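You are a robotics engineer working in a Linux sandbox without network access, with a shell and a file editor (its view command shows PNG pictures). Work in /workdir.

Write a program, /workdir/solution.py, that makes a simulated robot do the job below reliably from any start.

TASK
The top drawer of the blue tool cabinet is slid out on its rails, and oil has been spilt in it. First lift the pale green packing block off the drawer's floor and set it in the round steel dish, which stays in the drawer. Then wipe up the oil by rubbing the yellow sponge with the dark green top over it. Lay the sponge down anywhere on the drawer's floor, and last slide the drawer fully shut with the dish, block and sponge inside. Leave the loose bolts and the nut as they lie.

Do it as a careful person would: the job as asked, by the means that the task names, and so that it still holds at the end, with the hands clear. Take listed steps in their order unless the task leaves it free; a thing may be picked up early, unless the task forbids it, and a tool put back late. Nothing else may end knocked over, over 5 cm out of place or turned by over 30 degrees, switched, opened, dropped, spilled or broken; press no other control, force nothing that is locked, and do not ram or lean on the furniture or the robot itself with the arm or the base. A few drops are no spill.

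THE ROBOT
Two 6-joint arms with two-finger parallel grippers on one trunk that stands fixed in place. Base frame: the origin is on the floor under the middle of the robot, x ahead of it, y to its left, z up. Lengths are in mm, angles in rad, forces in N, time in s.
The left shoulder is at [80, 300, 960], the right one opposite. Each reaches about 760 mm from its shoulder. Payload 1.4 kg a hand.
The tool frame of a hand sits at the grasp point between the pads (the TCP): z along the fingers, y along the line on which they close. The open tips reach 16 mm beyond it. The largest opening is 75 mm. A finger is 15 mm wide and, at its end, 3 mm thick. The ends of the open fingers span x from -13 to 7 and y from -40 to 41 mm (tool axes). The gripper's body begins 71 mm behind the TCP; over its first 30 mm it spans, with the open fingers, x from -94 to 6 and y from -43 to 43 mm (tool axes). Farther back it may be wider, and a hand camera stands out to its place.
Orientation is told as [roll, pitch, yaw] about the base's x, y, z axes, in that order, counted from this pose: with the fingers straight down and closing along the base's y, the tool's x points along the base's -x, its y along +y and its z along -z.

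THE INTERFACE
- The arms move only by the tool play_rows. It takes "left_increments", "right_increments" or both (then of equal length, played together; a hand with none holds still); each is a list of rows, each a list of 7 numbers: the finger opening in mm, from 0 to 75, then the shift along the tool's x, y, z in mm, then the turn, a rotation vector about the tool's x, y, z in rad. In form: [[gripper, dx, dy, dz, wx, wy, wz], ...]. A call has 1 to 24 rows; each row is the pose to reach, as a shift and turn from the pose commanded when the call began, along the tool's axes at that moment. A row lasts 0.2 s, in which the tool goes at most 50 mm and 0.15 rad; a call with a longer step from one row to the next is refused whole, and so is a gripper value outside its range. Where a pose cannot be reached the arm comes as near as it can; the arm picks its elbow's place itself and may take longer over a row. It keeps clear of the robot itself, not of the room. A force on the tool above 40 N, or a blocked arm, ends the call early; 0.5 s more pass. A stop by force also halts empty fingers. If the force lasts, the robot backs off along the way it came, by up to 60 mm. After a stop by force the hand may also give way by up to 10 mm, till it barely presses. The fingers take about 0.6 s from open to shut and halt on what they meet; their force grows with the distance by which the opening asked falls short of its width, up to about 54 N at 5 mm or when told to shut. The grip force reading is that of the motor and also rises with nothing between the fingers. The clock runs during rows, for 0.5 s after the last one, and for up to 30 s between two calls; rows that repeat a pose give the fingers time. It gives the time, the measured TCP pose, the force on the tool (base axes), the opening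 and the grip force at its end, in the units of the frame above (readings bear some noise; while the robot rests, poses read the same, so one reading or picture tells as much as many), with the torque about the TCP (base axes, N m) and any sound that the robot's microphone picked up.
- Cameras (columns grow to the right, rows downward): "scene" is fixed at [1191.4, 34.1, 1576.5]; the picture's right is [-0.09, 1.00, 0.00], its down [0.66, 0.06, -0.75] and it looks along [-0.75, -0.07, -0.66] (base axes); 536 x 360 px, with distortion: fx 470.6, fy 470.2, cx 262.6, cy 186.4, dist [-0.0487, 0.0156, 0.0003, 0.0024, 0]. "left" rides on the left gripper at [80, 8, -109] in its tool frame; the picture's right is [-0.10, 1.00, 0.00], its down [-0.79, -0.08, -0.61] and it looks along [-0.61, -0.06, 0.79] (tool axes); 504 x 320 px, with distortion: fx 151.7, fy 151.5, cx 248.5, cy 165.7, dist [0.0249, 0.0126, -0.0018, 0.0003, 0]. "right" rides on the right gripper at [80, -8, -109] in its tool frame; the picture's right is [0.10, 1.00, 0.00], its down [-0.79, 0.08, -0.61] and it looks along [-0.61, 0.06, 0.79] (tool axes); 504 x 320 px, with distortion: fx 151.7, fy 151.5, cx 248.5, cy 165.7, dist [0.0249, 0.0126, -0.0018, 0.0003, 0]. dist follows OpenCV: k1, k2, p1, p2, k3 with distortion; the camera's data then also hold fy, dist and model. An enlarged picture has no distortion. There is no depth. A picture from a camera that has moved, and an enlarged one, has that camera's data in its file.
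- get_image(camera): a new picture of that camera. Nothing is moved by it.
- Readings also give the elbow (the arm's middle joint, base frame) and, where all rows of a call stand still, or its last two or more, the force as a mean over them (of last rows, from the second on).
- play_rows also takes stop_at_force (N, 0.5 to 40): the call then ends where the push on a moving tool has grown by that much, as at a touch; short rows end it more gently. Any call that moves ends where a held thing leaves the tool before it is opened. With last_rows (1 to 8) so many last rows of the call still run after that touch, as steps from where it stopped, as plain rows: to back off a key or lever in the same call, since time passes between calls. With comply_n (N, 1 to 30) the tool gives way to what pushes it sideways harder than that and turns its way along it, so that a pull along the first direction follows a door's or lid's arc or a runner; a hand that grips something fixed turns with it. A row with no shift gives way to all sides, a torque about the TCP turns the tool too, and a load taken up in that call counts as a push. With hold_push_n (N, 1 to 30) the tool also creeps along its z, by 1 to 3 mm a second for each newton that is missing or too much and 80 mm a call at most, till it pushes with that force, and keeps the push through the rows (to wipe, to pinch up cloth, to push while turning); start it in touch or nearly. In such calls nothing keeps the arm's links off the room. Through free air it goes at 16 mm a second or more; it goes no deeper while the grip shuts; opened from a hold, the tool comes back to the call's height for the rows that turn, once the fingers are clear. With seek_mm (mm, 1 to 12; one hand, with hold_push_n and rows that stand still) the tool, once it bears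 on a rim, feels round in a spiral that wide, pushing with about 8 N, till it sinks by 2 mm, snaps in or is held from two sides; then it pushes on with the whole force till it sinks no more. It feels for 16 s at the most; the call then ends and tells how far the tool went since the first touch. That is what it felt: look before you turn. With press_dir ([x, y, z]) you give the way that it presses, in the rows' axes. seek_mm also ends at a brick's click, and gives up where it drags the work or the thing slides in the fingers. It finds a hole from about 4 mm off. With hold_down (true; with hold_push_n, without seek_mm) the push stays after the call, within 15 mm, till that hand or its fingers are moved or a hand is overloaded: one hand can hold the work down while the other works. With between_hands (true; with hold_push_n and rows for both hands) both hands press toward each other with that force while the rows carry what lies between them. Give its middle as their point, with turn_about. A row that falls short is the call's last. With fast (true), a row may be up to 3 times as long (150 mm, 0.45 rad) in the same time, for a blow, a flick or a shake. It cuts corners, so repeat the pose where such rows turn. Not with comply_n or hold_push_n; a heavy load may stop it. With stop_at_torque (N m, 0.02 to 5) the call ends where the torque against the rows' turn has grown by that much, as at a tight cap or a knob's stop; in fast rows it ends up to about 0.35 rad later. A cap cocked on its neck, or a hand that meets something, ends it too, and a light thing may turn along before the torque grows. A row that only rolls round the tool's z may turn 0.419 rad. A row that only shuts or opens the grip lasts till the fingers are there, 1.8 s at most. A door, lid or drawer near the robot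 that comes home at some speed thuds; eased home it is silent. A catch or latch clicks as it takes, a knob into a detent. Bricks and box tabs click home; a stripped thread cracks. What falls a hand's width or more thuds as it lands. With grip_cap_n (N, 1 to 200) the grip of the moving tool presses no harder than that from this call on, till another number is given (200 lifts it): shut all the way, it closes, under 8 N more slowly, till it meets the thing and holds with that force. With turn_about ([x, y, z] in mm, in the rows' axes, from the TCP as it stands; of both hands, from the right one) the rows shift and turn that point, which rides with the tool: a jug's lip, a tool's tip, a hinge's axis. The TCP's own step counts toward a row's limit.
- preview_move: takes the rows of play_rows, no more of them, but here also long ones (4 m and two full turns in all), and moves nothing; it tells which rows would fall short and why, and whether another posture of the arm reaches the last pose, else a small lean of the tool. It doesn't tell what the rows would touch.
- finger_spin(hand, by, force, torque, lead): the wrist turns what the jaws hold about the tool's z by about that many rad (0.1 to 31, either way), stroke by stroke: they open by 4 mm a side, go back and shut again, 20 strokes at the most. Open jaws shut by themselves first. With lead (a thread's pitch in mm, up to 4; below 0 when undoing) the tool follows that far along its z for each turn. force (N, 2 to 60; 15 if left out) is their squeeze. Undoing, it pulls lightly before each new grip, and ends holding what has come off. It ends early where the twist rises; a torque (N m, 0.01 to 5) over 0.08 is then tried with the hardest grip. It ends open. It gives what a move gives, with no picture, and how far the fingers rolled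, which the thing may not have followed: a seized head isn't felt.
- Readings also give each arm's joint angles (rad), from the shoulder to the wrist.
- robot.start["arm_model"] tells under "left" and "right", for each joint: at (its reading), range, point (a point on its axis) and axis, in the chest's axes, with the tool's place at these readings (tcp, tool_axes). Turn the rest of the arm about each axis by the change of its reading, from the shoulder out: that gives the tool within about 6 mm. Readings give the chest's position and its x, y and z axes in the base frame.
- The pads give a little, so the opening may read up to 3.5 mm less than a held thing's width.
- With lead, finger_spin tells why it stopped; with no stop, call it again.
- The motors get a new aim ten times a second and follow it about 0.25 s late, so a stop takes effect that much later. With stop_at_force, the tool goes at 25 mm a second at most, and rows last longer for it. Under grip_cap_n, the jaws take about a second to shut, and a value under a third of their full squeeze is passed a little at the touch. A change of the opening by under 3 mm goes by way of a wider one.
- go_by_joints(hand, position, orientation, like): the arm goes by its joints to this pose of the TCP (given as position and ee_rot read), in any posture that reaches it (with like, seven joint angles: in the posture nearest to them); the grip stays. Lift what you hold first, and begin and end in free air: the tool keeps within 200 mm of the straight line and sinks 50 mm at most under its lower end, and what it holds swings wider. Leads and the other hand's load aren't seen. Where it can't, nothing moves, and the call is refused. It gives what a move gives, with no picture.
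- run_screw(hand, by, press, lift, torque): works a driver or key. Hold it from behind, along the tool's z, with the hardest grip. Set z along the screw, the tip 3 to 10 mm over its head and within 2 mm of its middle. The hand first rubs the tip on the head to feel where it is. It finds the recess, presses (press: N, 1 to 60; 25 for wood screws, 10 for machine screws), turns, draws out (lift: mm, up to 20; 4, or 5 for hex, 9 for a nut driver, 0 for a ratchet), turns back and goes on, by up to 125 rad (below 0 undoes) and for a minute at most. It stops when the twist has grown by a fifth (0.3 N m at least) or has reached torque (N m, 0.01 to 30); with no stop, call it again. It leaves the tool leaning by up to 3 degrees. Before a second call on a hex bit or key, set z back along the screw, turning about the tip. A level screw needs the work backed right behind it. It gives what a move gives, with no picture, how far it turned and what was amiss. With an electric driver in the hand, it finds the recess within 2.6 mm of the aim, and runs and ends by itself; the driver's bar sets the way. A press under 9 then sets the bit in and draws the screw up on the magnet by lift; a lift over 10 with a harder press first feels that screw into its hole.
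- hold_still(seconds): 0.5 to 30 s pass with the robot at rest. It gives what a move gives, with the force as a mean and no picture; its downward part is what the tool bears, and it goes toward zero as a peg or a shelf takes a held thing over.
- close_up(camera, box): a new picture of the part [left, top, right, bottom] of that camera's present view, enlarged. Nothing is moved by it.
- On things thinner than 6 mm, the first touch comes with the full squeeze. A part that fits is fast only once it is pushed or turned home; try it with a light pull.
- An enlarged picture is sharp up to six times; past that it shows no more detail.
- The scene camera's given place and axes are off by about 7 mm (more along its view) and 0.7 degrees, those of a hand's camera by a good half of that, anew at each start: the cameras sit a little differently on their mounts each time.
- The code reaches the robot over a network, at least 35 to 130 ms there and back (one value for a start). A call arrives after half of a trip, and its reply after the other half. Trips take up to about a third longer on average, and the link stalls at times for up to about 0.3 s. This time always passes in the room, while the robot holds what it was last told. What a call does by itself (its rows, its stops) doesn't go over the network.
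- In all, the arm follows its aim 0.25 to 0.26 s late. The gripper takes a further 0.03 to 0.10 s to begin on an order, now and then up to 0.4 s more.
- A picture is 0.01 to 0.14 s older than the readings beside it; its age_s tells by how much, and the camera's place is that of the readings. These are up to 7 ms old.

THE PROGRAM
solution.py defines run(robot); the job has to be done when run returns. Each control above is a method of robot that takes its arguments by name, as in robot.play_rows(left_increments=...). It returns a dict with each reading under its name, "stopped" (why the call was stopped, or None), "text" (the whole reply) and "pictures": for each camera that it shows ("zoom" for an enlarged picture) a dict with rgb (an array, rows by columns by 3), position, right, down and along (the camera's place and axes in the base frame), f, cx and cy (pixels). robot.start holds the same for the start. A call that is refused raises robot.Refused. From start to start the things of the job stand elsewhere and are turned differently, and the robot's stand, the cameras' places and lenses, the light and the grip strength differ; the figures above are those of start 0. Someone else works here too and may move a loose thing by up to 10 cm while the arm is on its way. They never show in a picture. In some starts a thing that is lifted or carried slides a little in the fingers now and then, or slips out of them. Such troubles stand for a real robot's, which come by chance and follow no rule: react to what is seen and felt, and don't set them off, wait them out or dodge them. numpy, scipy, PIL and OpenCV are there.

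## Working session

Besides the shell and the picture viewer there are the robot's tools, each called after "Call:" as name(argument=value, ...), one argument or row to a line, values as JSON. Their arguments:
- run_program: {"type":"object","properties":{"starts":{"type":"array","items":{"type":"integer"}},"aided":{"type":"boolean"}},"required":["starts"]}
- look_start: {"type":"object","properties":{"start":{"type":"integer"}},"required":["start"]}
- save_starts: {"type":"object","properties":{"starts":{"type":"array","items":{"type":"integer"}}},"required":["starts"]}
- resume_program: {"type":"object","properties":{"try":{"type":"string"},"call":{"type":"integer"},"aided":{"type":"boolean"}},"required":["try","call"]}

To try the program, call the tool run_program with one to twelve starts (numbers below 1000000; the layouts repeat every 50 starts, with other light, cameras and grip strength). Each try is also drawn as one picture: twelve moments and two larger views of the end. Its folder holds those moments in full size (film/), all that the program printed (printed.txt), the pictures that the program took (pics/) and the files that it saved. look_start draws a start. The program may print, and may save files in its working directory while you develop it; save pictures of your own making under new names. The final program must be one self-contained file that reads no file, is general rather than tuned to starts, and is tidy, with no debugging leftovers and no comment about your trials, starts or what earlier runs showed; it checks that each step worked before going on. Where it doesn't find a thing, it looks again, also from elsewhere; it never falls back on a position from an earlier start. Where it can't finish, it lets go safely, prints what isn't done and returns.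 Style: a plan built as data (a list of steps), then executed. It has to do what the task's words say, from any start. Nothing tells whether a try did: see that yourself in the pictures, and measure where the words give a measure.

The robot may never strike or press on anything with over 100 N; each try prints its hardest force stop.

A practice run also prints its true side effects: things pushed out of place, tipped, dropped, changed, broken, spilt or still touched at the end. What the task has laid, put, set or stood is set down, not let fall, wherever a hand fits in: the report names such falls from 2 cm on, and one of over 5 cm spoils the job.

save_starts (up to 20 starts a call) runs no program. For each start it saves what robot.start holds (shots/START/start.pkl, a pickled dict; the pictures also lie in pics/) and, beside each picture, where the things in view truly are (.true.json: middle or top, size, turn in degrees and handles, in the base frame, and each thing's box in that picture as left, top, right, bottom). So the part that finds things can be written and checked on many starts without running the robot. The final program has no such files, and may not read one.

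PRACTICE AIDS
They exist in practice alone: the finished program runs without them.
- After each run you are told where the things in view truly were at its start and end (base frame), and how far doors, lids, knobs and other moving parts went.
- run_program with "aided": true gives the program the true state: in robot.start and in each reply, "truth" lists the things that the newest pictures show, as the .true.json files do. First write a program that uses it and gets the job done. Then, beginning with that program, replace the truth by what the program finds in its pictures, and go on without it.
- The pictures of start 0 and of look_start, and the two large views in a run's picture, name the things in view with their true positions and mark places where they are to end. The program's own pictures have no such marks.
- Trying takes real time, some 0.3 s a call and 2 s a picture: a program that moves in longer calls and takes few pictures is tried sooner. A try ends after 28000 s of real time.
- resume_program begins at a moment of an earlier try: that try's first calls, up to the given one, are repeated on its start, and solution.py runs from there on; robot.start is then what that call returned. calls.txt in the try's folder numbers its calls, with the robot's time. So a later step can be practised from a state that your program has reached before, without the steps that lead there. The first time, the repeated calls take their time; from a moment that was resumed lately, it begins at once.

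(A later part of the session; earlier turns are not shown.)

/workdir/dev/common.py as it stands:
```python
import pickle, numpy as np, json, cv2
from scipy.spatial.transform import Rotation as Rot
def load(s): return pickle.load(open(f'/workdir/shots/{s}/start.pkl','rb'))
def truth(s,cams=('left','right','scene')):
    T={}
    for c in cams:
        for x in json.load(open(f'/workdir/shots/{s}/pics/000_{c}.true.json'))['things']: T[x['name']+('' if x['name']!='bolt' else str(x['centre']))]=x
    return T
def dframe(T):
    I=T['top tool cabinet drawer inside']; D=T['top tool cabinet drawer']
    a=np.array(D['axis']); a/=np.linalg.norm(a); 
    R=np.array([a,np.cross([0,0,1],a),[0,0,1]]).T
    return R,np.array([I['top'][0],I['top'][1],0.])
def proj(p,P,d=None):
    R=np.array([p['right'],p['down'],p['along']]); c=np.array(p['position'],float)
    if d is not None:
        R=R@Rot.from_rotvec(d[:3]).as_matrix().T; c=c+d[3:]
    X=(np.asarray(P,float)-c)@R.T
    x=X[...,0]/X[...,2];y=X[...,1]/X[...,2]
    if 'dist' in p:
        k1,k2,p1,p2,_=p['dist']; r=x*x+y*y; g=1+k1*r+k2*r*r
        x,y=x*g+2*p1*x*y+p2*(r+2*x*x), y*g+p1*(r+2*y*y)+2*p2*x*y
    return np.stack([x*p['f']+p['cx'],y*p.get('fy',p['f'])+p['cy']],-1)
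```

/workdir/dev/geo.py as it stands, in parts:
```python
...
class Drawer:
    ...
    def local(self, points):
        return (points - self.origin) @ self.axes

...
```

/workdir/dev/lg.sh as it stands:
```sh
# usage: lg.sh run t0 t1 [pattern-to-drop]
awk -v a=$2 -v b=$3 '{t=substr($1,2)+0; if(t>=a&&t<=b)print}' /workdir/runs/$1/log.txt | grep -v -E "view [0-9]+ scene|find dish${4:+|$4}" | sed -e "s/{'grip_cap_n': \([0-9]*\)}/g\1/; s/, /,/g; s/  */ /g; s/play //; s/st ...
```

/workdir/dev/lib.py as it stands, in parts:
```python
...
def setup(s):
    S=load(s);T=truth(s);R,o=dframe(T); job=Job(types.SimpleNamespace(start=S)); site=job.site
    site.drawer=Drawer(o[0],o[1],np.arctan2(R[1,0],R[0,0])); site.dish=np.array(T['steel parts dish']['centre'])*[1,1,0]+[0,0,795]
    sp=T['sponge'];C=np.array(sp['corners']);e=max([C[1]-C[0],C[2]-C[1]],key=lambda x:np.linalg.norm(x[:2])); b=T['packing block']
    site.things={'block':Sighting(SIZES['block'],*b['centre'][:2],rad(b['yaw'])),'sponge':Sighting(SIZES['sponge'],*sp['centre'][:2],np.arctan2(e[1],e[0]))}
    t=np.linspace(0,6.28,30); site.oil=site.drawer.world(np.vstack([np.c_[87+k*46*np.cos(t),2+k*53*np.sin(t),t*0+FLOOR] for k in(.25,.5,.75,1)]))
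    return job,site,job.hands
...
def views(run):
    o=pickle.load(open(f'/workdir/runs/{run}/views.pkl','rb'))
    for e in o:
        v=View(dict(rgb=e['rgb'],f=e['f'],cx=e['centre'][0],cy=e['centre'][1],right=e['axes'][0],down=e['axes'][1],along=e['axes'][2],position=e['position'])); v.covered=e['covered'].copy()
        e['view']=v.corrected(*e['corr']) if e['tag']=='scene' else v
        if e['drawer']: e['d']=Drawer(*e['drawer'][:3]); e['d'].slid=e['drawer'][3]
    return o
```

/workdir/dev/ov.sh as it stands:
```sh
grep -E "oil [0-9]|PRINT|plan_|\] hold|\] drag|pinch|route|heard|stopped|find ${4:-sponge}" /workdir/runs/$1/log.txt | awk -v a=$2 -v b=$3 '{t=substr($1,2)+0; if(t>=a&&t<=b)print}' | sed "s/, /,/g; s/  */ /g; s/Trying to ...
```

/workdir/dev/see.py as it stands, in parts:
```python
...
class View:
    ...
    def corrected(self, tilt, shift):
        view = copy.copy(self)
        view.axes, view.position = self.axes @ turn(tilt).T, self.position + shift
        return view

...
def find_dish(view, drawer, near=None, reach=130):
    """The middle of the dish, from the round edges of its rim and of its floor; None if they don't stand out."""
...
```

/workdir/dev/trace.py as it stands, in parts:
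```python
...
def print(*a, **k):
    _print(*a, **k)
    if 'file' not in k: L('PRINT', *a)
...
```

Call:
run_program(
  starts=[105,106,108,113,114,116,118,119,120,126,143,161],
)

```text
start 105: the program ran to its end; ended at 498 s after 282 calls; force stops 0; side effects: none; picture: runs/046_start105/film.png
truly, at the start (base frame, mm): packing block middle [429.0, -52.0, 803.0], turned -45.0 degrees; steel parts dish middle [390.0, 106.0, 816.0], turned -54.0 degrees; sponge middle [652.0, -191.0, 811.0]; top tool cabinet drawer inside top [577.0, -3.0, 795.0], turned -45.0 degrees; top tool cabinet drawer middle [506.0, -74.0, 838.0], slid to 375.0 (shut 0.0, open 375.0); bolt middle [568.0, 115.0, 803.0], turned -41.0 degrees; index card middle [658.0, 304.0, 961.0], turned -45.0 degrees; rubber stamp middle [707.0, 467.0, 997.0], turned -45.0 degrees
truly, at the end (base frame, mm): top tool cabinet drawer middle [771.0, 191.0, 838.0], slid to 0.0 (shut 0.0, open 375.0); index card middle [658.0, 304.0, 961.0], turned -45.0 degrees; rubber stamp middle [707.0, 467.0, 997.0], turned -45.0 degrees
truly, parts that move: top tool cabinet drawer slides from 0 (shut) to 375 (open) mm: 375 at the start, -0 to 375 on the way, 0 at the end; second tool cabinet drawer slides from 0 (shut) to 375 (open) mm: 0 at the start, 0 to 0 on the way, 0 at the end; third tool cabinet drawer slides from 0 (shut) to 375 (open) mm: 0 at the start, 0 to 0 on the way, 0 at the end
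Not done: slide the drawer shut

start 106: the program ran to its end; ended at 471 s after 269 calls; force stops 0; side effects: none; picture: runs/046_start106/film.png
truly, at the start (base frame, mm): packing block middle [436.0, -40.0, 803.0], turned 86.0 degrees; steel parts dish middle [390.0, 120.0, 816.0], turned 148.0 degrees; sponge middle [660.0, -243.0, 811.0]; top tool cabinet drawer inside top [577.0, -3.0, 795.0], turned -45.0 degrees; top tool cabinet drawer middle [506.0, -74.0, 838.0], slid to 375.0 (shut 0.0, open 375.0); bolt middle [568.0, 115.0, 803.0], turned -41.0 degrees; index card middle [658.0, 304.0, 961.0], turned -45.0 degrees; rubber stamp middle [707.0, 467.0, 997.0], turned -45.0 degrees
truly, at the end (base frame, mm): packing block middle [654.0, 384.0, 817.0], turned 153.0 degrees; steel parts dish middle [655.0, 383.0, 816.0], turned 148.0 degrees; top tool cabinet drawer middle [770.0, 190.0, 838.0], slid to 1.2 (shut 0.0, open 375.0); index card middle [658.0, 304.0, 961.0], turned -45.0 degrees
truly, parts that move: top tool cabinet drawer slides from 0 (shut) to 375 (open) mm: 375 at the start, 0 to 375 on the way, 1.2 at the end; second tool cabinet drawer slides from 0 (shut) to 375 (open) mm: 0 at the start, 0 to 0 on the way, 0 at the end; third tool cabinet drawer slides from 0 (shut) to 375 (open) mm: 0 at the start, 0 to 0 on the way, 0 at the end
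Trying to set the packing block in the dish: the left arm stopped: stopped in row 16 (left hand): the held thing left the tool; the commanded pose is now the measured one
The job is done.

start 108: the program ran to its end; ended at 623 s after 349 calls; force stops 0; side effects: none; picture: runs/046_start108/film.png
truly, at the start (base frame, mm): packing block middle [423.0, 1.0, 803.0], turned -179.0 degrees; steel parts dish middle [340.0, 128.0, 816.0], turned -144.0 degrees; sponge middle [641.0, -182.0, 811.0]; top tool cabinet drawer inside top [577.0, 68.0, 795.0], turned -45.0 degrees; top tool cabinet drawer middle [506.0, -3.0, 838.0], slid to 375.0 (shut 0.0, open 375.0); bolt middle [568.0, 185.0, 803.0], turned -41.0 degrees; nut middle [656.0, 78.0, 799.0], turned -25.0 degrees; index card middle [658.0, 375.0, 961.0], turned -45.0 degrees; second tool cabinet drawer middle [771.0, 262.0, 687.0], slid to 0.0 (shut 0.0, open 375.0); plastic cup middle [806.0, 240.0, 1010.0], turned -45.0 degrees
truly, at the end (base frame, mm): steel parts dish middle [605.0, 393.0, 816.0], turned -144.0 degrees; sponge middle [769.0, 384.0, 811.0]; top tool cabinet drawer middle [771.0, 262.0, 838.0], slid to 0.0 (shut 0.0, open 375.0); index card middle [658.0, 375.0, 961.0], turned -45.0 degrees
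truly, parts that move: top tool cabinet drawer slides from 0 (shut) to 375 (open) mm: 375 at the start, -0 to 375 on the way, 0 at the end; second tool cabinet drawer slides from 0 (shut) to 375 (open) mm: 0 at the start, 0 to 0 on the way, 0 at the end
Trying to wipe up the oil and lay the sponge down: the left arm stopped: stopped in row 5 (left hand): the arm was blocked; the commanded pose is now the measured one
The job is done.

start 113: the program ran to its end; ended at 511 s after 276 calls; force stops 0; side effects: none; picture: runs/046_start113/film.png
truly, at the start (base frame, mm): packing block middle [420.0, 17.0, 803.0], turned -151.0 degrees; steel parts dish middle [357.0, 156.0, 816.0], turned -119.0 degrees; sponge middle [665.0, -104.0, 811.0]; top tool cabinet drawer inside top [577.0, 68.0, 795.0], turned -45.0 degrees; top tool cabinet drawer middle [506.0, -3.0, 838.0], slid to 375.0 (shut 0.0, open 375.0); bolt middle [568.0, 185.0, 803.0], turned -41.0 degrees; nut middle [656.0, 78.0, 799.0], turned -25.0 degrees; index card middle [658.0, 375.0, 961.0], turned -45.0 degrees; second tool cabinet drawer middle [771.0, 262.0, 687.0], slid to 0.0 (shut 0.0, open 375.0); plastic cup middle [806.0, 240.0, 1010.0], turned -45.0 degrees
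truly, at the end (base frame, mm): sponge middle [782.0, 382.0, 811.0]; top tool cabinet drawer middle [771.0, 262.0, 838.0], slid to -0.0 (shut 0.0, open 375.0); index card middle [658.0, 375.0, 961.0], turned -45.0 degrees
truly, parts that move: top tool cabinet drawer slides from 0 (shut) to 375 (open) mm: 375 at the start, -0 to 375 on the way, -0 at the end; second tool cabinet drawer slides from 0 (shut) to 375 (open) mm: 0 at the start, 0 to 0 on the way, 0 at the end
The job is done.

start 114: the program ran to its end; ended at 536 s after 305 calls; force stops 0; side effects: dish was pushed out of place; picture: runs/046_start114/film.png
truly, at the start (base frame, mm): packing block middle [435.0, -70.0, 803.0], turned -32.0 degrees; steel parts dish middle [339.0, 74.0, 816.0], turned 71.0 degrees; sponge middle [576.0, -187.0, 811.0]; top tool cabinet drawer inside top [577.0, -3.0, 795.0], turned -45.0 degrees; top tool cabinet drawer middle [506.0, -74.0, 838.0], slid to 375.0 (shut 0.0, open 375.0); bolt middle [568.0, 115.0, 803.0], turned -41.0 degrees; index card middle [658.0, 304.0, 961.0], turned -45.0 degrees
truly, at the end (base frame, mm): packing block middle [695.0, 384.0, 817.0], turned -63.0 degrees; steel parts dish middle [694.0, 374.0, 816.0], turned 72.0 degrees; sponge middle [865.0, 101.0, 811.0]; top tool cabinet drawer middle [771.0, 191.0, 838.0], slid to 0.0 (shut 0.0, open 375.0); index card middle [658.0, 304.0, 961.0], turned -45.0 degrees
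truly, parts that move: top tool cabinet drawer slides from 0 (shut) to 375 (open) mm: 375 at the start, -0 to 375 on the way, 0 at the end; second tool cabinet drawer slides from 0 (shut) to 375 (open) mm: 0 at the start, 0 to 0 on the way, 0 at the end
The job is done.

start 116: the program ran to its end; ended at 840 s after 461 calls; force stops 0; side effects: shim block was dropped, not set down; sponge was dropped, not set down; packing block was let fall 6 cm into its place; sponge was let fall 9 cm into its place; picture: runs/046_start116/film.png
truly, at the start (base frame, mm): packing block middle [429.0, -52.0, 803.0], turned -45.0 degrees; steel parts dish middle [351.0, 88.0, 816.0], turned 12.0 degrees; sponge middle [668.0, -199.0, 811.0]; top tool cabinet drawer inside top [577.0, -3.0, 795.0], turned -45.0 degrees; top tool cabinet drawer middle [506.0, -74.0, 838.0], slid to 375.0 (shut 0.0, open 375.0); bolt middle [568.0, 115.0, 803.0], turned -41.0 degrees; index card middle [658.0, 304.0, 961.0], turned -45.0 degrees; rubber stamp middle [707.0, 467.0, 997.0], turned -45.0 degrees
truly, at the end (base frame, mm): packing block middle [351.0, 97.0, 817.0], turned -127.0 degrees; steel parts dish middle [364.0, 84.0, 816.0], turned 8.0 degrees; sponge middle [569.0, -200.0, 811.0]; top tool cabinet drawer inside top [577.0, -3.0, 795.0], turned -45.0 degrees; top tool cabinet drawer middle [506.0, -74.0, 838.0], slid to 374.9 (shut 0.0, open 375.0); index card middle [658.0, 304.0, 961.0], turned -45.0 degrees
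truly, parts that move: top tool cabinet drawer slides from 0 (shut) to 375 (open) mm: 375 at the start, 374.7 to 375 on the way, 374.9 at the end; second tool cabinet drawer slides from 0 (shut) to 375 (open) mm: 0 at the start, 0 to 0 on the way, 0 at the end
Trying to set the packing block in the dish: the block no longer lies as it did
Trying to set the packing block in the dish: the right arm stopped: stopped in row 14 (right hand): the held thing left the tool; the commanded pose is now the measured one
Trying to set the packing block in the dish: the left arm stopped: stopped in row 13 (left hand): the held thing left the tool; the commanded pose is now the measured one
Trying to wipe up the oil and lay the sponge down: the sponge no longer lies as it did
Trying to wipe up the oil and lay the sponge down: the hand's camera doesn't show the sponge
Trying to wipe up the oil and lay the sponge down: the sponge no longer lies as it did
Trying to wipe up the oil and lay the sponge down: the sponge no longer lies as it did
OUT OF TRIAL TIME

start 118: the program ran to its end; ended at 452 s after 209 calls; force stops 0; side effects: sponge was laid on the spill, not wiped over it; packing block was let fall 4 cm into its place; picture: runs/046_start118/film.png
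truly, at the start (base frame, mm): packing block middle [414.0, 16.0, 803.0], turned -136.0 degrees; steel parts dish middle [366.0, 158.0, 816.0], turned -144.0 degrees; sponge middle [668.0, -203.0, 812.0]; top tool cabinet drawer inside top [577.0, 68.0, 795.0], turned -45.0 degrees; top tool cabinet drawer middle [506.0, -3.0, 838.0], slid to 375.0 (shut 0.0, open 375.0); bolt middle [568.0, 185.0, 803.0], turned -41.0 degrees; nut middle [656.0, 78.0, 799.0], turned -25.0 degrees; index card middle [658.0, 375.0, 961.0], turned -45.0 degrees; second tool cabinet drawer middle [771.0, 262.0, 687.0], slid to 0.0 (shut 0.0, open 375.0); plastic cup middle [806.0, 240.0, 1010.0], turned -45.0 degrees
truly, at the end (base frame, mm): packing block middle [479.0, 151.0, 831.0], turned -105.0 degrees; steel parts dish middle [457.0, 124.0, 816.0], turned -147.0 degrees; sponge middle [670.0, -201.0, 812.0]; top tool cabinet drawer inside top [579.0, 70.0, 795.0], turned -45.0 degrees; top tool cabinet drawer middle [508.0, -1.0, 838.0], slid to 371.9 (shut 0.0, open 375.0); index card middle [658.0, 375.0, 961.0], turned -45.0 degrees; bolt middle [570.0, 187.0, 803.0], turned -41.0 degrees
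truly, parts that move: top tool cabinet drawer slides from 0 (shut) to 375 (open) mm: 375 at the start, 358.6 to 375 on the way, 371.9 at the end; second tool cabinet drawer slides from 0 (shut) to 375 (open) mm: 0 at the start, 0 to 0 on the way, 0 at the end; third tool cabinet drawer slides from 0 (shut) to 375 (open) mm: 0 at the start, 0 to 0 on the way, 0 at the end
Trying to set the packing block in the dish: the block is slipping
Trying to set the packing block in the dish: the left arm stopped: stopped in row 13 (left hand): the held thing left the tool; the commanded pose is now the measured one
Trying to set the packing block in the dish: no hand can move the block from where it lies
Trying to set the packing block in the dish: no hand can move the block from where it lies
Trying to set the packing block in the dish: no hand can move the block from where it lies
Trying to set the packing block in the dish: no hand can move the block from where it lies
Trying to set the packing block in the dish: no hand can move the block from where it lies
Trying to set the packing block in the dish: no hand can move the block from where it lies
Trying to set the packing block in the dish: no hand can move the block from where it lies
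Trying to set the packing block in the dish: no hand can move the block from where it lies
Trying to set the packing block in the dish: no hand can move the block from where it lies
Trying to set the packing block in the dish: no hand can move the block from where it lies
Not done: set the packing block in the dish; wipe up the oil and lay the sponge down; slide the drawer shut

start 119: the program ran to its end; ended at 545 s after 298 calls; force stops 0; side effects: dish was pushed out of place; picture: runs/046_start119/film.png
truly, at the start (base frame, mm): packing block middle [435.0, 37.0, 803.0], turned 66.0 degrees; steel parts dish middle [333.0, 142.0, 816.0], turned 38.0 degrees; sponge middle [647.0, -168.0, 811.0]; top tool cabinet drawer inside top [577.0, 68.0, 795.0], turned -45.0 degrees; top tool cabinet drawer middle [506.0, -3.0, 838.0], slid to 375.0 (shut 0.0, open 375.0); bolt middle [568.0, 185.0, 803.0], turned -41.0 degrees; nut middle [656.0, 78.0, 799.0], turned -25.0 degrees; index card middle [658.0, 375.0, 961.0], turned -45.0 degrees; plastic cup middle [806.0, 240.0, 1010.0], turned -45.0 degrees; second tool cabinet drawer middle [771.0, 262.0, 687.0], slid to 0.0 (shut 0.0, open 375.0)
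truly, at the end (base frame, mm): packing block middle [678.0, 449.0, 817.0], turned 64.0 degrees; steel parts dish middle [676.0, 446.0, 816.0], turned 39.0 degrees; sponge middle [813.0, 385.0, 811.0]; top tool cabinet drawer middle [770.0, 261.0, 838.0], slid to 0.9 (shut 0.0, open 375.0); index card middle [658.0, 375.0, 961.0], turned -45.0 degrees
truly, parts that move: top tool cabinet drawer slides from 0 (shut) to 375 (open) mm: 375 at the start, 0 to 375 on the way, 0.9 at the end; second tool cabinet drawer slides from 0 (shut) to 375 (open) mm: 0 at the start, 0 to 0 on the way, 0 at the end
The job is done.

start 120: the program ran to its end; ended at 425 s after 236 calls; force stops 0; side effects: none; picture: runs/046_start120/film.png
truly, at the start (base frame, mm): packing block middle [430.0, 7.0, 803.0], turned 54.0 degrees; steel parts dish middle [403.0, 177.0, 816.0], turned -138.0 degrees; sponge middle [673.0, -147.0, 811.0]; top tool cabinet drawer inside top [577.0, 68.0, 795.0], turned -45.0 degrees; top tool cabinet drawer middle [506.0, -3.0, 838.0], slid to 375.0 (shut 0.0, open 375.0); bolt middle [568.0, 185.0, 803.0], turned -41.0 degrees; nut middle [656.0, 78.0, 799.0], turned -25.0 degrees; index card middle [658.0, 375.0, 961.0], turned -45.0 degrees; second tool cabinet drawer middle [771.0, 262.0, 687.0], slid to 0.0 (shut 0.0, open 375.0); plastic cup middle [806.0, 240.0, 1010.0], turned -45.0 degrees
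truly, at the end (base frame, mm): sponge middle [812.0, 387.0, 811.0]; top tool cabinet drawer middle [771.0, 262.0, 838.0], slid to 0.0 (shut 0.0, open 375.0); index card middle [658.0, 375.0, 961.0], turned -45.0 degrees
truly, parts that move: top tool cabinet drawer slides from 0 (shut) to 375 (open) mm: 375 at the start, -0 to 375 on the way, 0 at the end; second tool cabinet drawer slides from 0 (shut) to 375 (open) mm: 0 at the start, 0 to 0 on the way, 0 at the end
The job is done.

start 126: the program ran to its end; ended at 661 s after 376 calls; force stops 0; side effects: none; picture: runs/046_start126/film.png
truly, at the start (base frame, mm): packing block middle [502.0, 79.0, 803.0], turned -9.0 degrees; steel parts dish middle [651.0, 149.0, 816.0], turned 37.0 degrees; sponge middle [380.0, -217.0, 811.0]; top tool cabinet drawer inside top [563.0, -82.0, 795.0], turned -135.0 degrees; top tool cabinet drawer middle [492.0, -11.0, 838.0], slid to 375.0 (shut 0.0, open 375.0); bolt middle [454.0, -278.0, 803.0], turned -106.0 degrees; nut middle [573.0, -161.0, 799.0], turned -115.0 degrees; bolt middle [680.0, -73.0, 803.0], turned -131.0 degrees; plastic cup middle [735.0, -311.0, 1010.0], turned -135.0 degrees
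truly, at the end (base frame, mm): packing block middle [901.0, -125.0, 817.0], turned 33.0 degrees; steel parts dish middle [916.0, -116.0, 816.0], turned 37.0 degrees; top tool cabinet drawer middle [757.0, -276.0, 838.0], slid to -0.0 (shut 0.0, open 375.0)
truly, parts that move: top tool cabinet drawer slides from 0 (shut) to 375 (open) mm: 375 at the start, -0 to 375 on the way, -0 at the end; second tool cabinet drawer slides from 0 (shut) to 375 (open) mm: 0 at the start, 0 to 0 on the way, 0 at the end
Trying to set the packing block in the dish: the left arm stopped: stopped in row 7 (left hand): the held thing left the tool; the commanded pose is now the measured one
Trying to set the packing block in the dish: the block no longer lies as it did
The job is done.

start 143: the program ran to its end; ended at 748 s after 391 calls; force stops 0; side effects: none; picture: runs/046_start143/film.png
truly, at the start (base frame, mm): packing block middle [413.0, 10.0, 803.0], turned 64.0 degrees; steel parts dish middle [358.0, 161.0, 816.0], turned -112.0 degrees; sponge middle [664.0, -206.0, 811.0]; top tool cabinet drawer inside top [577.0, 68.0, 795.0], turned -45.0 degrees; top tool cabinet drawer middle [506.0, -3.0, 838.0], slid to 375.0 (shut 0.0, open 375.0); bolt middle [568.0, 185.0, 803.0], turned -41.0 degrees; index card middle [658.0, 375.0, 961.0], turned -45.0 degrees; nut middle [656.0, 78.0, 799.0], turned -25.0 degrees; plastic cup middle [806.0, 240.0, 1010.0], turned -45.0 degrees; second tool cabinet drawer middle [771.0, 262.0, 687.0], slid to 0.0 (shut 0.0, open 375.0)
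truly, at the end (base frame, mm): packing block middle [621.0, 422.0, 817.0], turned 62.0 degrees; steel parts dish middle [623.0, 426.0, 816.0], turned -112.0 degrees; sponge middle [782.0, 384.0, 810.0]; top tool cabinet drawer middle [771.0, 262.0, 838.0], slid to 0.0 (shut 0.0, open 375.0); index card middle [658.0, 375.0, 961.0], turned -45.0 degrees
truly, parts that move: top tool cabinet drawer slides from 0 (shut) to 375 (open) mm: 375 at the start, -0 to 375 on the way, 0 at the end; second tool cabinet drawer slides from 0 (shut) to 375 (open) mm: 0 at the start, 0 to 0 on the way, 0 at the end
Trying to wipe up the oil and lay the sponge down: the sponge no longer lies as it did
Trying to wipe up the oil and lay the sponge down: the hand's camera doesn't show the sponge
Trying to wipe up the oil and lay the sponge down: the sponge no longer lies as it did
Trying to wipe up the oil and lay the sponge down: the sponge no longer lies as it did
The job is done.

start 161: the program ran to its end; ended at 683 s after 325 calls; force stops 0; side effects: none; picture: runs/046_start161/film.png
truly, at the start (base frame, mm): packing block middle [464.0, -17.0, 803.0], turned -45.0 degrees; steel parts dish middle [434.0, 147.0, 816.0], turned 41.0 degrees; sponge middle [650.0, -179.0, 811.0]; top tool cabinet drawer inside top [612.0, 33.0, 795.0], turned -45.0 degrees; top tool cabinet drawer middle [541.0, -39.0, 838.0], slid to 375.0 (shut 0.0, open 375.0); index card middle [693.0, 339.0, 961.0], turned -45.0 degrees
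truly, at the end (base frame, mm): packing block middle [441.0, 145.0, 817.0], turned -44.0 degrees; steel parts dish middle [434.0, 147.0, 816.0], turned 41.0 degrees; sponge middle [572.0, -126.0, 811.0]; top tool cabinet drawer inside top [613.0, 33.0, 795.0], turned -45.0 degrees; top tool cabinet drawer middle [541.0, -38.0, 838.0], slid to 374.8 (shut 0.0, open 375.0); index card middle [693.0, 339.0, 961.0], turned -45.0 degrees
truly, parts that move: top tool cabinet drawer slides from 0 (shut) to 375 (open) mm: 375 at the start, 374.2 to 375 on the way, 374.8 at the end
Trying to wipe up the oil and lay the sponge down: the sponge no longer lies as it did
Trying to wipe up the oil and lay the sponge down: the sponge no longer lies as it did
Trying to wipe up the oil and lay the sponge down: the sponge no longer lies as it did
Trying to wipe up the oil and lay the sponge down: the sponge no longer lies as it did
Trying to wipe up the oil and lay the sponge down: the sponge no longer lies as it did
Trying to wipe up the oil and lay the sponge down: the sponge no longer lies as it did
Trying to wipe up the oil and lay the sponge down: the sponge no longer lies as it did
Trying to wipe up the oil and lay the sponge down: the sponge no longer lies as it did
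Trying to wipe up the oil and lay the sponge down: the sponge no longer lies as it did
Trying to wipe up the oil and lay the sponge down: the sponge no longer lies as it did
Not done: wipe up the oil and lay the sponge down; slide the drawer shut
```

```bash
cd /workdir/dev; for s in 114 119 118 116; do echo == $s; grep -E "find dish|PRINT|plan_|\] hold|\] drag|heard|stopped" ../runs/046_start$s/log.txt | head -34 | sed "s/, /,/g; s/  */ /g; s/Trying to [^:]*//; s/ \[\[.*\]\]$//; s/the commanded.*//; s/ [0-9.]*s / /; s/,0\]/]/; s/find //; s/tilt/t/; s/roll/r/; s/ease/e/" | cut -c1-70 | awk '{k=$0; sub(/^\[[0-9]*\]/,"",k); if(k!=p)print; p=k}' | tr '\n' ';'; echo; done; cat > z13.py <<'E'
from lib import *
for s in (114,119,118,116):
    r=f'046_start{s}'; V=[e for e in views(r) if e['tag']=='scene']; job,site,H=setup(s%50); d=V[2]['d']; o=[]
    for e in V[:4]:
        v=e['view'] if e['drawer'] else e['view'].corrected(*V[2]['corr']); f=find_dish(v,d); o.append((round(e['t']),None if f is None else d.local(f)[:2].round().astype(int).tolist()))
    print(r,site.drawer.local(site.dish)[:2].round(),o)
E
python z13.py
```

```text
== 114
[24] dish [114,-220];[24] hold? right [-7,0,18] t 6 r 0 e -16.2;[24] drag left [-6,-3,32] t 27 r -16 e 15.0;[89] dish [113,-219];[89] hold! right [-2,0,17] t 0 r 0 e 15.0;[120] plan_block_place [114,-221,31] t 0 r 0 e 15.0;[124] dish [21,-183];[124] plan_block_place [25,-188,38] t 16 r 16 e 15.0;[128] dish [26,-184];[153] hold? right [-6,0,23] t 32 r 0 e -65.1;[153] drag right [-4,-4,38] t 39 r 1 e 15.0;[217] dish [26,-184];[217] hold? right [18,-1,29] t 18 r -7 e -16.3;[217] drag right [-15,-2,37] t 32 r 3 e 15.0;[274] dish [26,-184];[274] hold? right [2,-1,28] t 28 r 7 e -1.7;[274] drag left [-1,11,36] t 24 r -0 e 15.0;[323] dish [25,-184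];[323] hold! right [10,0,23] t 32 r 0 e 12.8;[353] plan_wipe 4 [57,64,23] [105,-40,23] t 32 r 0 e 9.5;[467] plan_aside [98,135,23] t 32 r 0 e 15.0;[495] dish [26,-183];[495] plan_push left [267,-170,125] t 51 r -6 tilt 51 roll -6 e 19.6;[526] play l 4 [-107,-183,137] err [-11,-5,3] w 0.0 F [-6,0] heard: cl;[536] PRINT The job is done.;
== 119
[28] dish [122,-225];[28] hold! left [4,0,18] t 32 r 0 e 13.0;[74] plan_block_place [118,-225,32] t 31 r -0 e 15.0;[79] dish [41,-205];[79] plan_block_place [37,-206,32] t 32 r -0 e 15.0;[83] dish [39,-204];[108] dish [41,-198];[108] hold? left [22,1,28] t 33 r 7 e -615.1;[108] drag right [-4,-3,35] t 49 r 1 e 15.0;[179] dish [41,-198];[179] hold? left [22,1,28] t 33 r 7 e -216.4;[179] drag left [0,-4,39] t 41 r -13 e 9.4;[234] dish [40,-199];[234] hold? left [22,1,28] t 33 r 7 e -41.5;[234] drag left [-8,-5,37] t 34 r -1 e 15.0;[291] dish [39,-199];[291] hold! left [6,-1,28] t 33 r -7 e 12.7;[318] plan_wipe 5 [57,51,28] [117,-63,28] t 33 r -7 e 9.2;[471] plan_aside [-16,-68,28] t 33 r -7 e 15.0;[495] dish [39,-199];[495] plan_push left [268,-96,125] t 53 r -5 tilt 53 roll -5 e 20.0;[527] play l 4 [-114,-104,145] err [-18,1,17] w 0.0 F [-4,1] heard: cl;[545] PRINT The job is done.;
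== 118
[28] dish [89,-217];[28] hold! left [13,0,18] t 37 r 0 e 12.4;[112] PRINT : the block is slipping;[138] dish [34,-129];[138] plan_pull [150,-65,125] t 4 r -4 e 15.0;[163] dish [47,-130];[163] hold? left [12,0,18] t 32 r 0 e -14.5;[163] drag left [-2,0,31] t 18 r -18 e 9.0;[228] dish [47,-130];[228] hold? left [-6,0,17] t 3 r 0 e -40.9;[228] drag left [-6,4,31] t 3 r -2 e 15.0;[279] dish [46,-129];[279] hold! left [-2,0,18] t 26 r 0 e 15.0;[311] plan_block_place [48,-127,33] t 26 r 0 e 15.0;[315] play l 14 [13,-132,87] err [-35,-5,10] w 26.6 F [-3,2,-2] the le;[315] PRINT : the left arm stopped: stopped in row 13 (left hand): the;[333] dish [48,-130];[333] hold? left [-9,0,20] t 26 r 0 e -26.3;[333] drag left [-8,0,33] t 23 r 3 e 5.0;[333] PRINT : no hand can move the block from where it lies;[333] dish [48,-130];[333] hold? left [-10,0,20] t 23 r 0 e -24.5;[333] drag left [-8,0,33] t 22 r 3 e 5.0;[333] PRINT : no hand can move the block from where it lies;[333] dish [48,-130];[333] hold? left [-10,0,19] t 14 r 0 e -25.3;[333] drag left [-9,0,33] t 22 r 3 e 5.0;[333] PRINT : no hand can move the block from where it lies;[333] dish [48,-130];[333] hold? left [-10,0,20] t 23 r 0 e -24.5;[333] drag left [-8,0,33] t 22 r 3 e 5.0;[333] PRINT : no hand can move the block from where it lies;[333] dish [48,-130];
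== 116
[25] dish [97,-223];[25] hold? right [6,0,19] t 17 r 0 e -4.3;[25] drag left [-8,6,34] t 21 r -1 e 15.0;[52] PRINT : the block no longer lies as it did;[65] dish [97,-223];[65] hold? right [2,0,17] t 3 r 0 e 1.0;[65] drag right [8,-3,34] t 33 r 7 e 15.0;[130] dish [97,-223];[130] hold! right [-2,0,19] t 11 r 0 e 13.6;[164] plan_block_place [96,-225,33] t 11 r -0 e 15.0;[168] play r 37 [133,4,70] err [37,229,-7] w 20.3 F [3,3,2] the right ;[168] PRINT : the right arm stopped: stopped in row 14 (right hand): t;[188] dish [97,-223];[188] hold? left [16,0,17] t 49 r 0 e -3.4;[188] drag right [-4,3,34] t 30 r -5 e 15.0;[256] dish [97,-224];[256] hold? right [-15,0,17] t 46 r 0 e -163.5;[256] drag right [-15,4,31] t 29 r -29 e 15.0;[336] dish [97,-223];[336] hold! left [3,0,18] t 29 r 0 e 14.3;[379] plan_block_place [94,-224,32] t 29 r -0 e 15.0;[383] play l 15 [74,-179,85] err [-20,45,9] w 26.5 F [0,0,-2] the left;[383] PRINT : the left arm stopped: stopped in row 13 (left hand): the;[408] dish [91,-211];[408] hold? right [-22,0,23] t 32 r 0 e -210.2;[408] drag right [-9,-3,36] t 45 r 1 e 15.0;[473] play r 20 [467,59,244] err [-4,4,8] w 30.4 F [1,-1] heard: thud ;[473] dish [91,-211];[473] plan_survey [81,-45,94] t 16 r -4 e 45.0;[493] plan_survey [37,-196,108] t 12 r 1 e 45.0;[505] plan_survey [79,136,88] t 29 r -9 e 45.0;[530] PRINT : the sponge no longer lies as it did;
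046_start114 [ 114. -223.] [(0, [114, -220]), (24, [114, -220]), (24, [114, -220]), (24, [114, -220])]
046_start119 [ 120. -225.] [(0, [125, -224]), (28, [126, -214]), (28, [122, -225]), (28, [122, -225])]
046_start118 [  86. -213.] [(0, [86, -218]), (28, [89, -217]), (28, [89, -217]), (28, [89, -217])]
046_start116 [  95. -224.] [(0, [97, -224]), (25, [97, -227]), (25, [97, -223]), (25, [97, -223])]
```

```bash
cd /workdir/dev; for s in "161 100" "143 100" "116 440"; do set -- $s; echo == $1; awk -v a=$2 '{t=substr($1,2)+0; if(t>=a)print}' ../runs/046_start$1/log.txt | grep -E "view|find sponge|PRINT|\] drag|pinch|hold|heard" | grep -v "find dish" | head -75 | sed "s/, /,/g; s/  */ /g; s/Trying to [^:]*//; s/the commanded.*//; s/ [0-9.]*s / /; s/,0\]/]/; s/find sponge//; s/tilt/t/; s/roll/r/; s/ease/e/; s/,'')/)/; s/PRINT : the sponge no longer.*/NL/; s/ view / v/; s/scene/s/" | cut -c1-60 | tr '\n' ';' | sed 's/;\[[0-9]*\] (/(/g'; echo; done; sh lg.sh 046_start105 430 500 "view" | cut -c1-70 | grep -E "slid|heard|plan_push|err \[[0-9]{1,2}," | tail -14
```

```text
== 161
[100] v10 left;[103] v11 left;[121] v12 left;[143] v13 s;[143]  ([125,175],45);[143] v14 s;[143]  ([125,175],45);[143] hold? right [22,1,28] t 33 r 7 e -327.9;[143] drag right [0,-2,35] t 51 r 0 e 15.0;[176] v15 right;[176]  ([116,171],44);[180] v16 right;[180]  ([127,177],43);[183] v17 right;[183]  ([124,175],43);[220] v18 s;[220]  ([147,49],53);[220] drag left [3,8,37] t 53 r -10 e 12.9;[246] v19 left;[246]  ([142,45],52);[253] v20 left;[253]  ([140,93],-38);[253] NL;[266] v21 s;[266]  ([147,45],55);[266] hold? right [1,0,23] t 38 r 0 e -59.8;[266] drag left [-22,-4,43] t 44 r -25 e 5.9;[286] v22 left;[286]  ([151,52],57);[286] NL;[298] v23 s;[298]  ([147,45],54);[298] pinch left [-18,-11,38] t 39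 r -22 e 9.4;[308] v24 left;[308]  ([149,52],57);[313] v25 left;[313]  ([151,51],57);[379] v26 s;[379]  ([137,86],53);[379] drag left [1,7,39] t 55 r -19 e 13.2;[407] v27 left;[407]  ([139,89],53);[414] v28 left;[414]  ([139,89],52);[416] v29 left;[416]  ([128,111],57);[416] NL;[429] v30 s;[429]  ([139,86],53);[429] drag left [0,6,39] t 55 r -21 e 11.6;[459] v31 left;[459]  ([136,84],54);[466] v32 left;[466]  ([116,108],-39);[466] NL;[480] v33 s;[480]  ([141,80],58);[480] drag left [4,8,37] t 52 r -8 e 9.6;[504] v34 left;[504]  ([135,113],-33);[504] NL;[518] v35 s;[518]  ([141,80],58);[518] hold? right [-10,-1,26] t 49 r -7 e -61.7;[518] drag right [-6,-1,36] t 50 r 5 e 4.1;[542] v36 right;[542]  ([136,81],56);[542] NL;[552] v37 s;[552]  ([141,80],58);[552] drag left [-16,-10,36] t 52 r 7 e 8.6;[580] v38 left;[580]  ([153,113],-33);[580] NL;[590] v39 s;
== 143
[100] v9 left;[124] v10 s;[124]  ([133,253],31);[124] v11 s;[124]  ([133,253],31);[124] pinch right [27,19,39] t 38 r -25 e 7.0;[136] v12 right;[136]  ([135,244],34);[142] v13 right;[142]  ([136,263],34);[144] v14 right;[144]  ([131,247],34);[146] v15 right;[146]  ([133,252],35);[215] v16 s;[215]  ([61,141],31);[215] hold? left [23,1,28] t 38 r 7 e -370.3;[215] drag right [-5,-2,36] t 52 r 6 e 14.1;[235] v17 right;[235]  ([65,148],41,'^');[235] NL;[246] v18 s;[246]  ([61,141],31);[246] drag right [-1,-1,66] t 57 r 11 e 15.0;[260] v19 right;[260]  ([65,150],40,'^');[263] v20 right;[263]  ([64,146],38,'^');[291] v21 s;[291]  ([57,147],35);[291] hold? left [22,1,28] t 33 r 7 e -383.7;[291] drag right [-11,-5,42] t 41 r -17 e 10.5;[312] v22 right;[312]  None;[312] PRINT : the hand's camera doesn't show the sponge;[324] v23 s;[324]  ([57,147],35);[324] hold? left [22,1,28] t 33 r 7 e -385.5;[324] drag right [-7,-3,39] t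 46 r 15 e 11.3;[345] v24 right;[345]  ([63,140],39);[352] v25 right;[352]  ([57,149],38);[391] v26 s;[391]  ([85,56],37,'^');[391] drag left [4,19,64] t 51 r 0 e 15.0;[405] v27 left;[405]  ([95,44],36);[405] NL;[415] v28 s;[415]  ([85,56],37,'^');[415] hold? left [22,1,28] t 33 r 7 e -27.0;[415] drag right [-12,-10,39] t 29 r -4 e 15.0;[439] v29 right;[439]  ([98,47],39);[446] v30 right;[446]  ([91,41],39);[451] v31 right;[451]  ([95,44],39);[487] v32 s;[487]  ([103,-15],36,'^');[487] drag left [2,14,65] t 36 r -0 e 15.0;[498] v33 left;[498]  ([111,-28],35);[498] NL;[507] v34 s;[507]  ([103,-15],36,'^');[507] hold! left [14,1,28] t 33 r 7 e 15.0;[522] v35 left;[522]  ([109,-30],35);[525] v36 left;[525]  ([111,-29],35);[668] v37 s;[668]  ([7,-81],59);[668] v38 s;
== 116
[441] v31 right;[441]  ([77,202],12);[473] play r 20 [467,59,244] err [-4,4,8] w 30.4 F [1,-1] he;[473] v32 s;[473]  None;[483] v33 right;[493]  None;[497] v34 left;[505]  None;[512] v35 right;[524]  ([162,109],32);[524] pinch right [13,5,35] t 29 r -18 e 9.0;[530] v36 right;[530]  ([153,111],31,'^');[530] NL;[540] v37 s;[540]  None;[549] v38 right;[559]  None;[563] v39 left;[571]  None;[578] v40 right;[588]  ([146,123],32,'^');[588] drag right [15,13,66] t 54 r 3 e 14.2;[601] v41 right;[601]  None;[601] PRINT : the hand's camera doesn't show the sponge;[613] v42 s;[613]  None;[622] v43 right;[634]  ([136,132],32);[634] hold? right [-6,0,23] t 32 r 0 e -61.6;[634] drag right [-3,-7,39] t 34 r 3 e 15.0;[654] v44 right;[654]  ([157,113],50,'^');[654] NL;[665] v45 s;[665]  None;[674] v46 right;[685]  None;[689] v47 left;[697]  None;[704] v48 right;[714]  ([148,120],33,'^');[714] drag right [18,17,63] t 57 r -3 e 9.6;[723] v49 right;[723]  ([146,102],31,'^');[729] v50 right;[729]  ([131,114],-81);[729] NL;[738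] v51 s;[738]  None;[747] v52 right;[757]  None;[761] v53 left;[769]  None;[776] v54 right;[786]  ([148,140],32,'^');[786] drag right [14,15,67] t 54 r -5 e 11.9;[797] v55 right;[797]  ([143,134],32,'^');[804] v56 right;[804]  ([154,138],32,'^');[808] v57 right;[808]  ([156,144],32,'^');[810] v58 right;[810]  ([152,141],32,'^');[840] PRINT OUT OF TRIAL TIME;
[473] l 9 [111,-150,114] err [0,0,-8] w 0.0 F [0,-6,0] 
[477] l 5 [28,-150,117] err [0,-1,1] w 0.0 F [2,-6,0] 
[479] l 5 [-11,-150,117] err [0,0,0] w 0.0 F [3,-5,0] 
[480] l 5 [-51,-149,117] err [0,0,0] w 0.0 F [2,-4,0] 
[482] l 4 [-71,-149,119] err [0,0,2] w 0.0 F [6,-6,0] 
[483] l 4 [-80,-152,118] err [1,-3,-1] w 0.0 F [-2,2,-1] 
[484] l 4 [-89,-151,121] err [0,1,3] w 0.0 F [-2,2,1] 
[486] l 4 [-99,-152,123] err [1,0,2] w 0.0 F [-4,2,1] 
[489] l 4 [-111,-150,122] err [8,1,-1] w 0.0 F [-7,0,1] 
[491] l 3 [-62,-150,123] err [1,-3,-6] w 0.0 F [0,1,-2] 
[492] l 3 [-63,-148,137] err [0,-1,0] w 0.0 F [1,0,-3] 
[494] l 4 [-63,-147,160] err [0,0,1] w 0.0 F [1,1,-1] 
[498] slid 166.0
[498] PRINT Not done: slide the drawer shut
```

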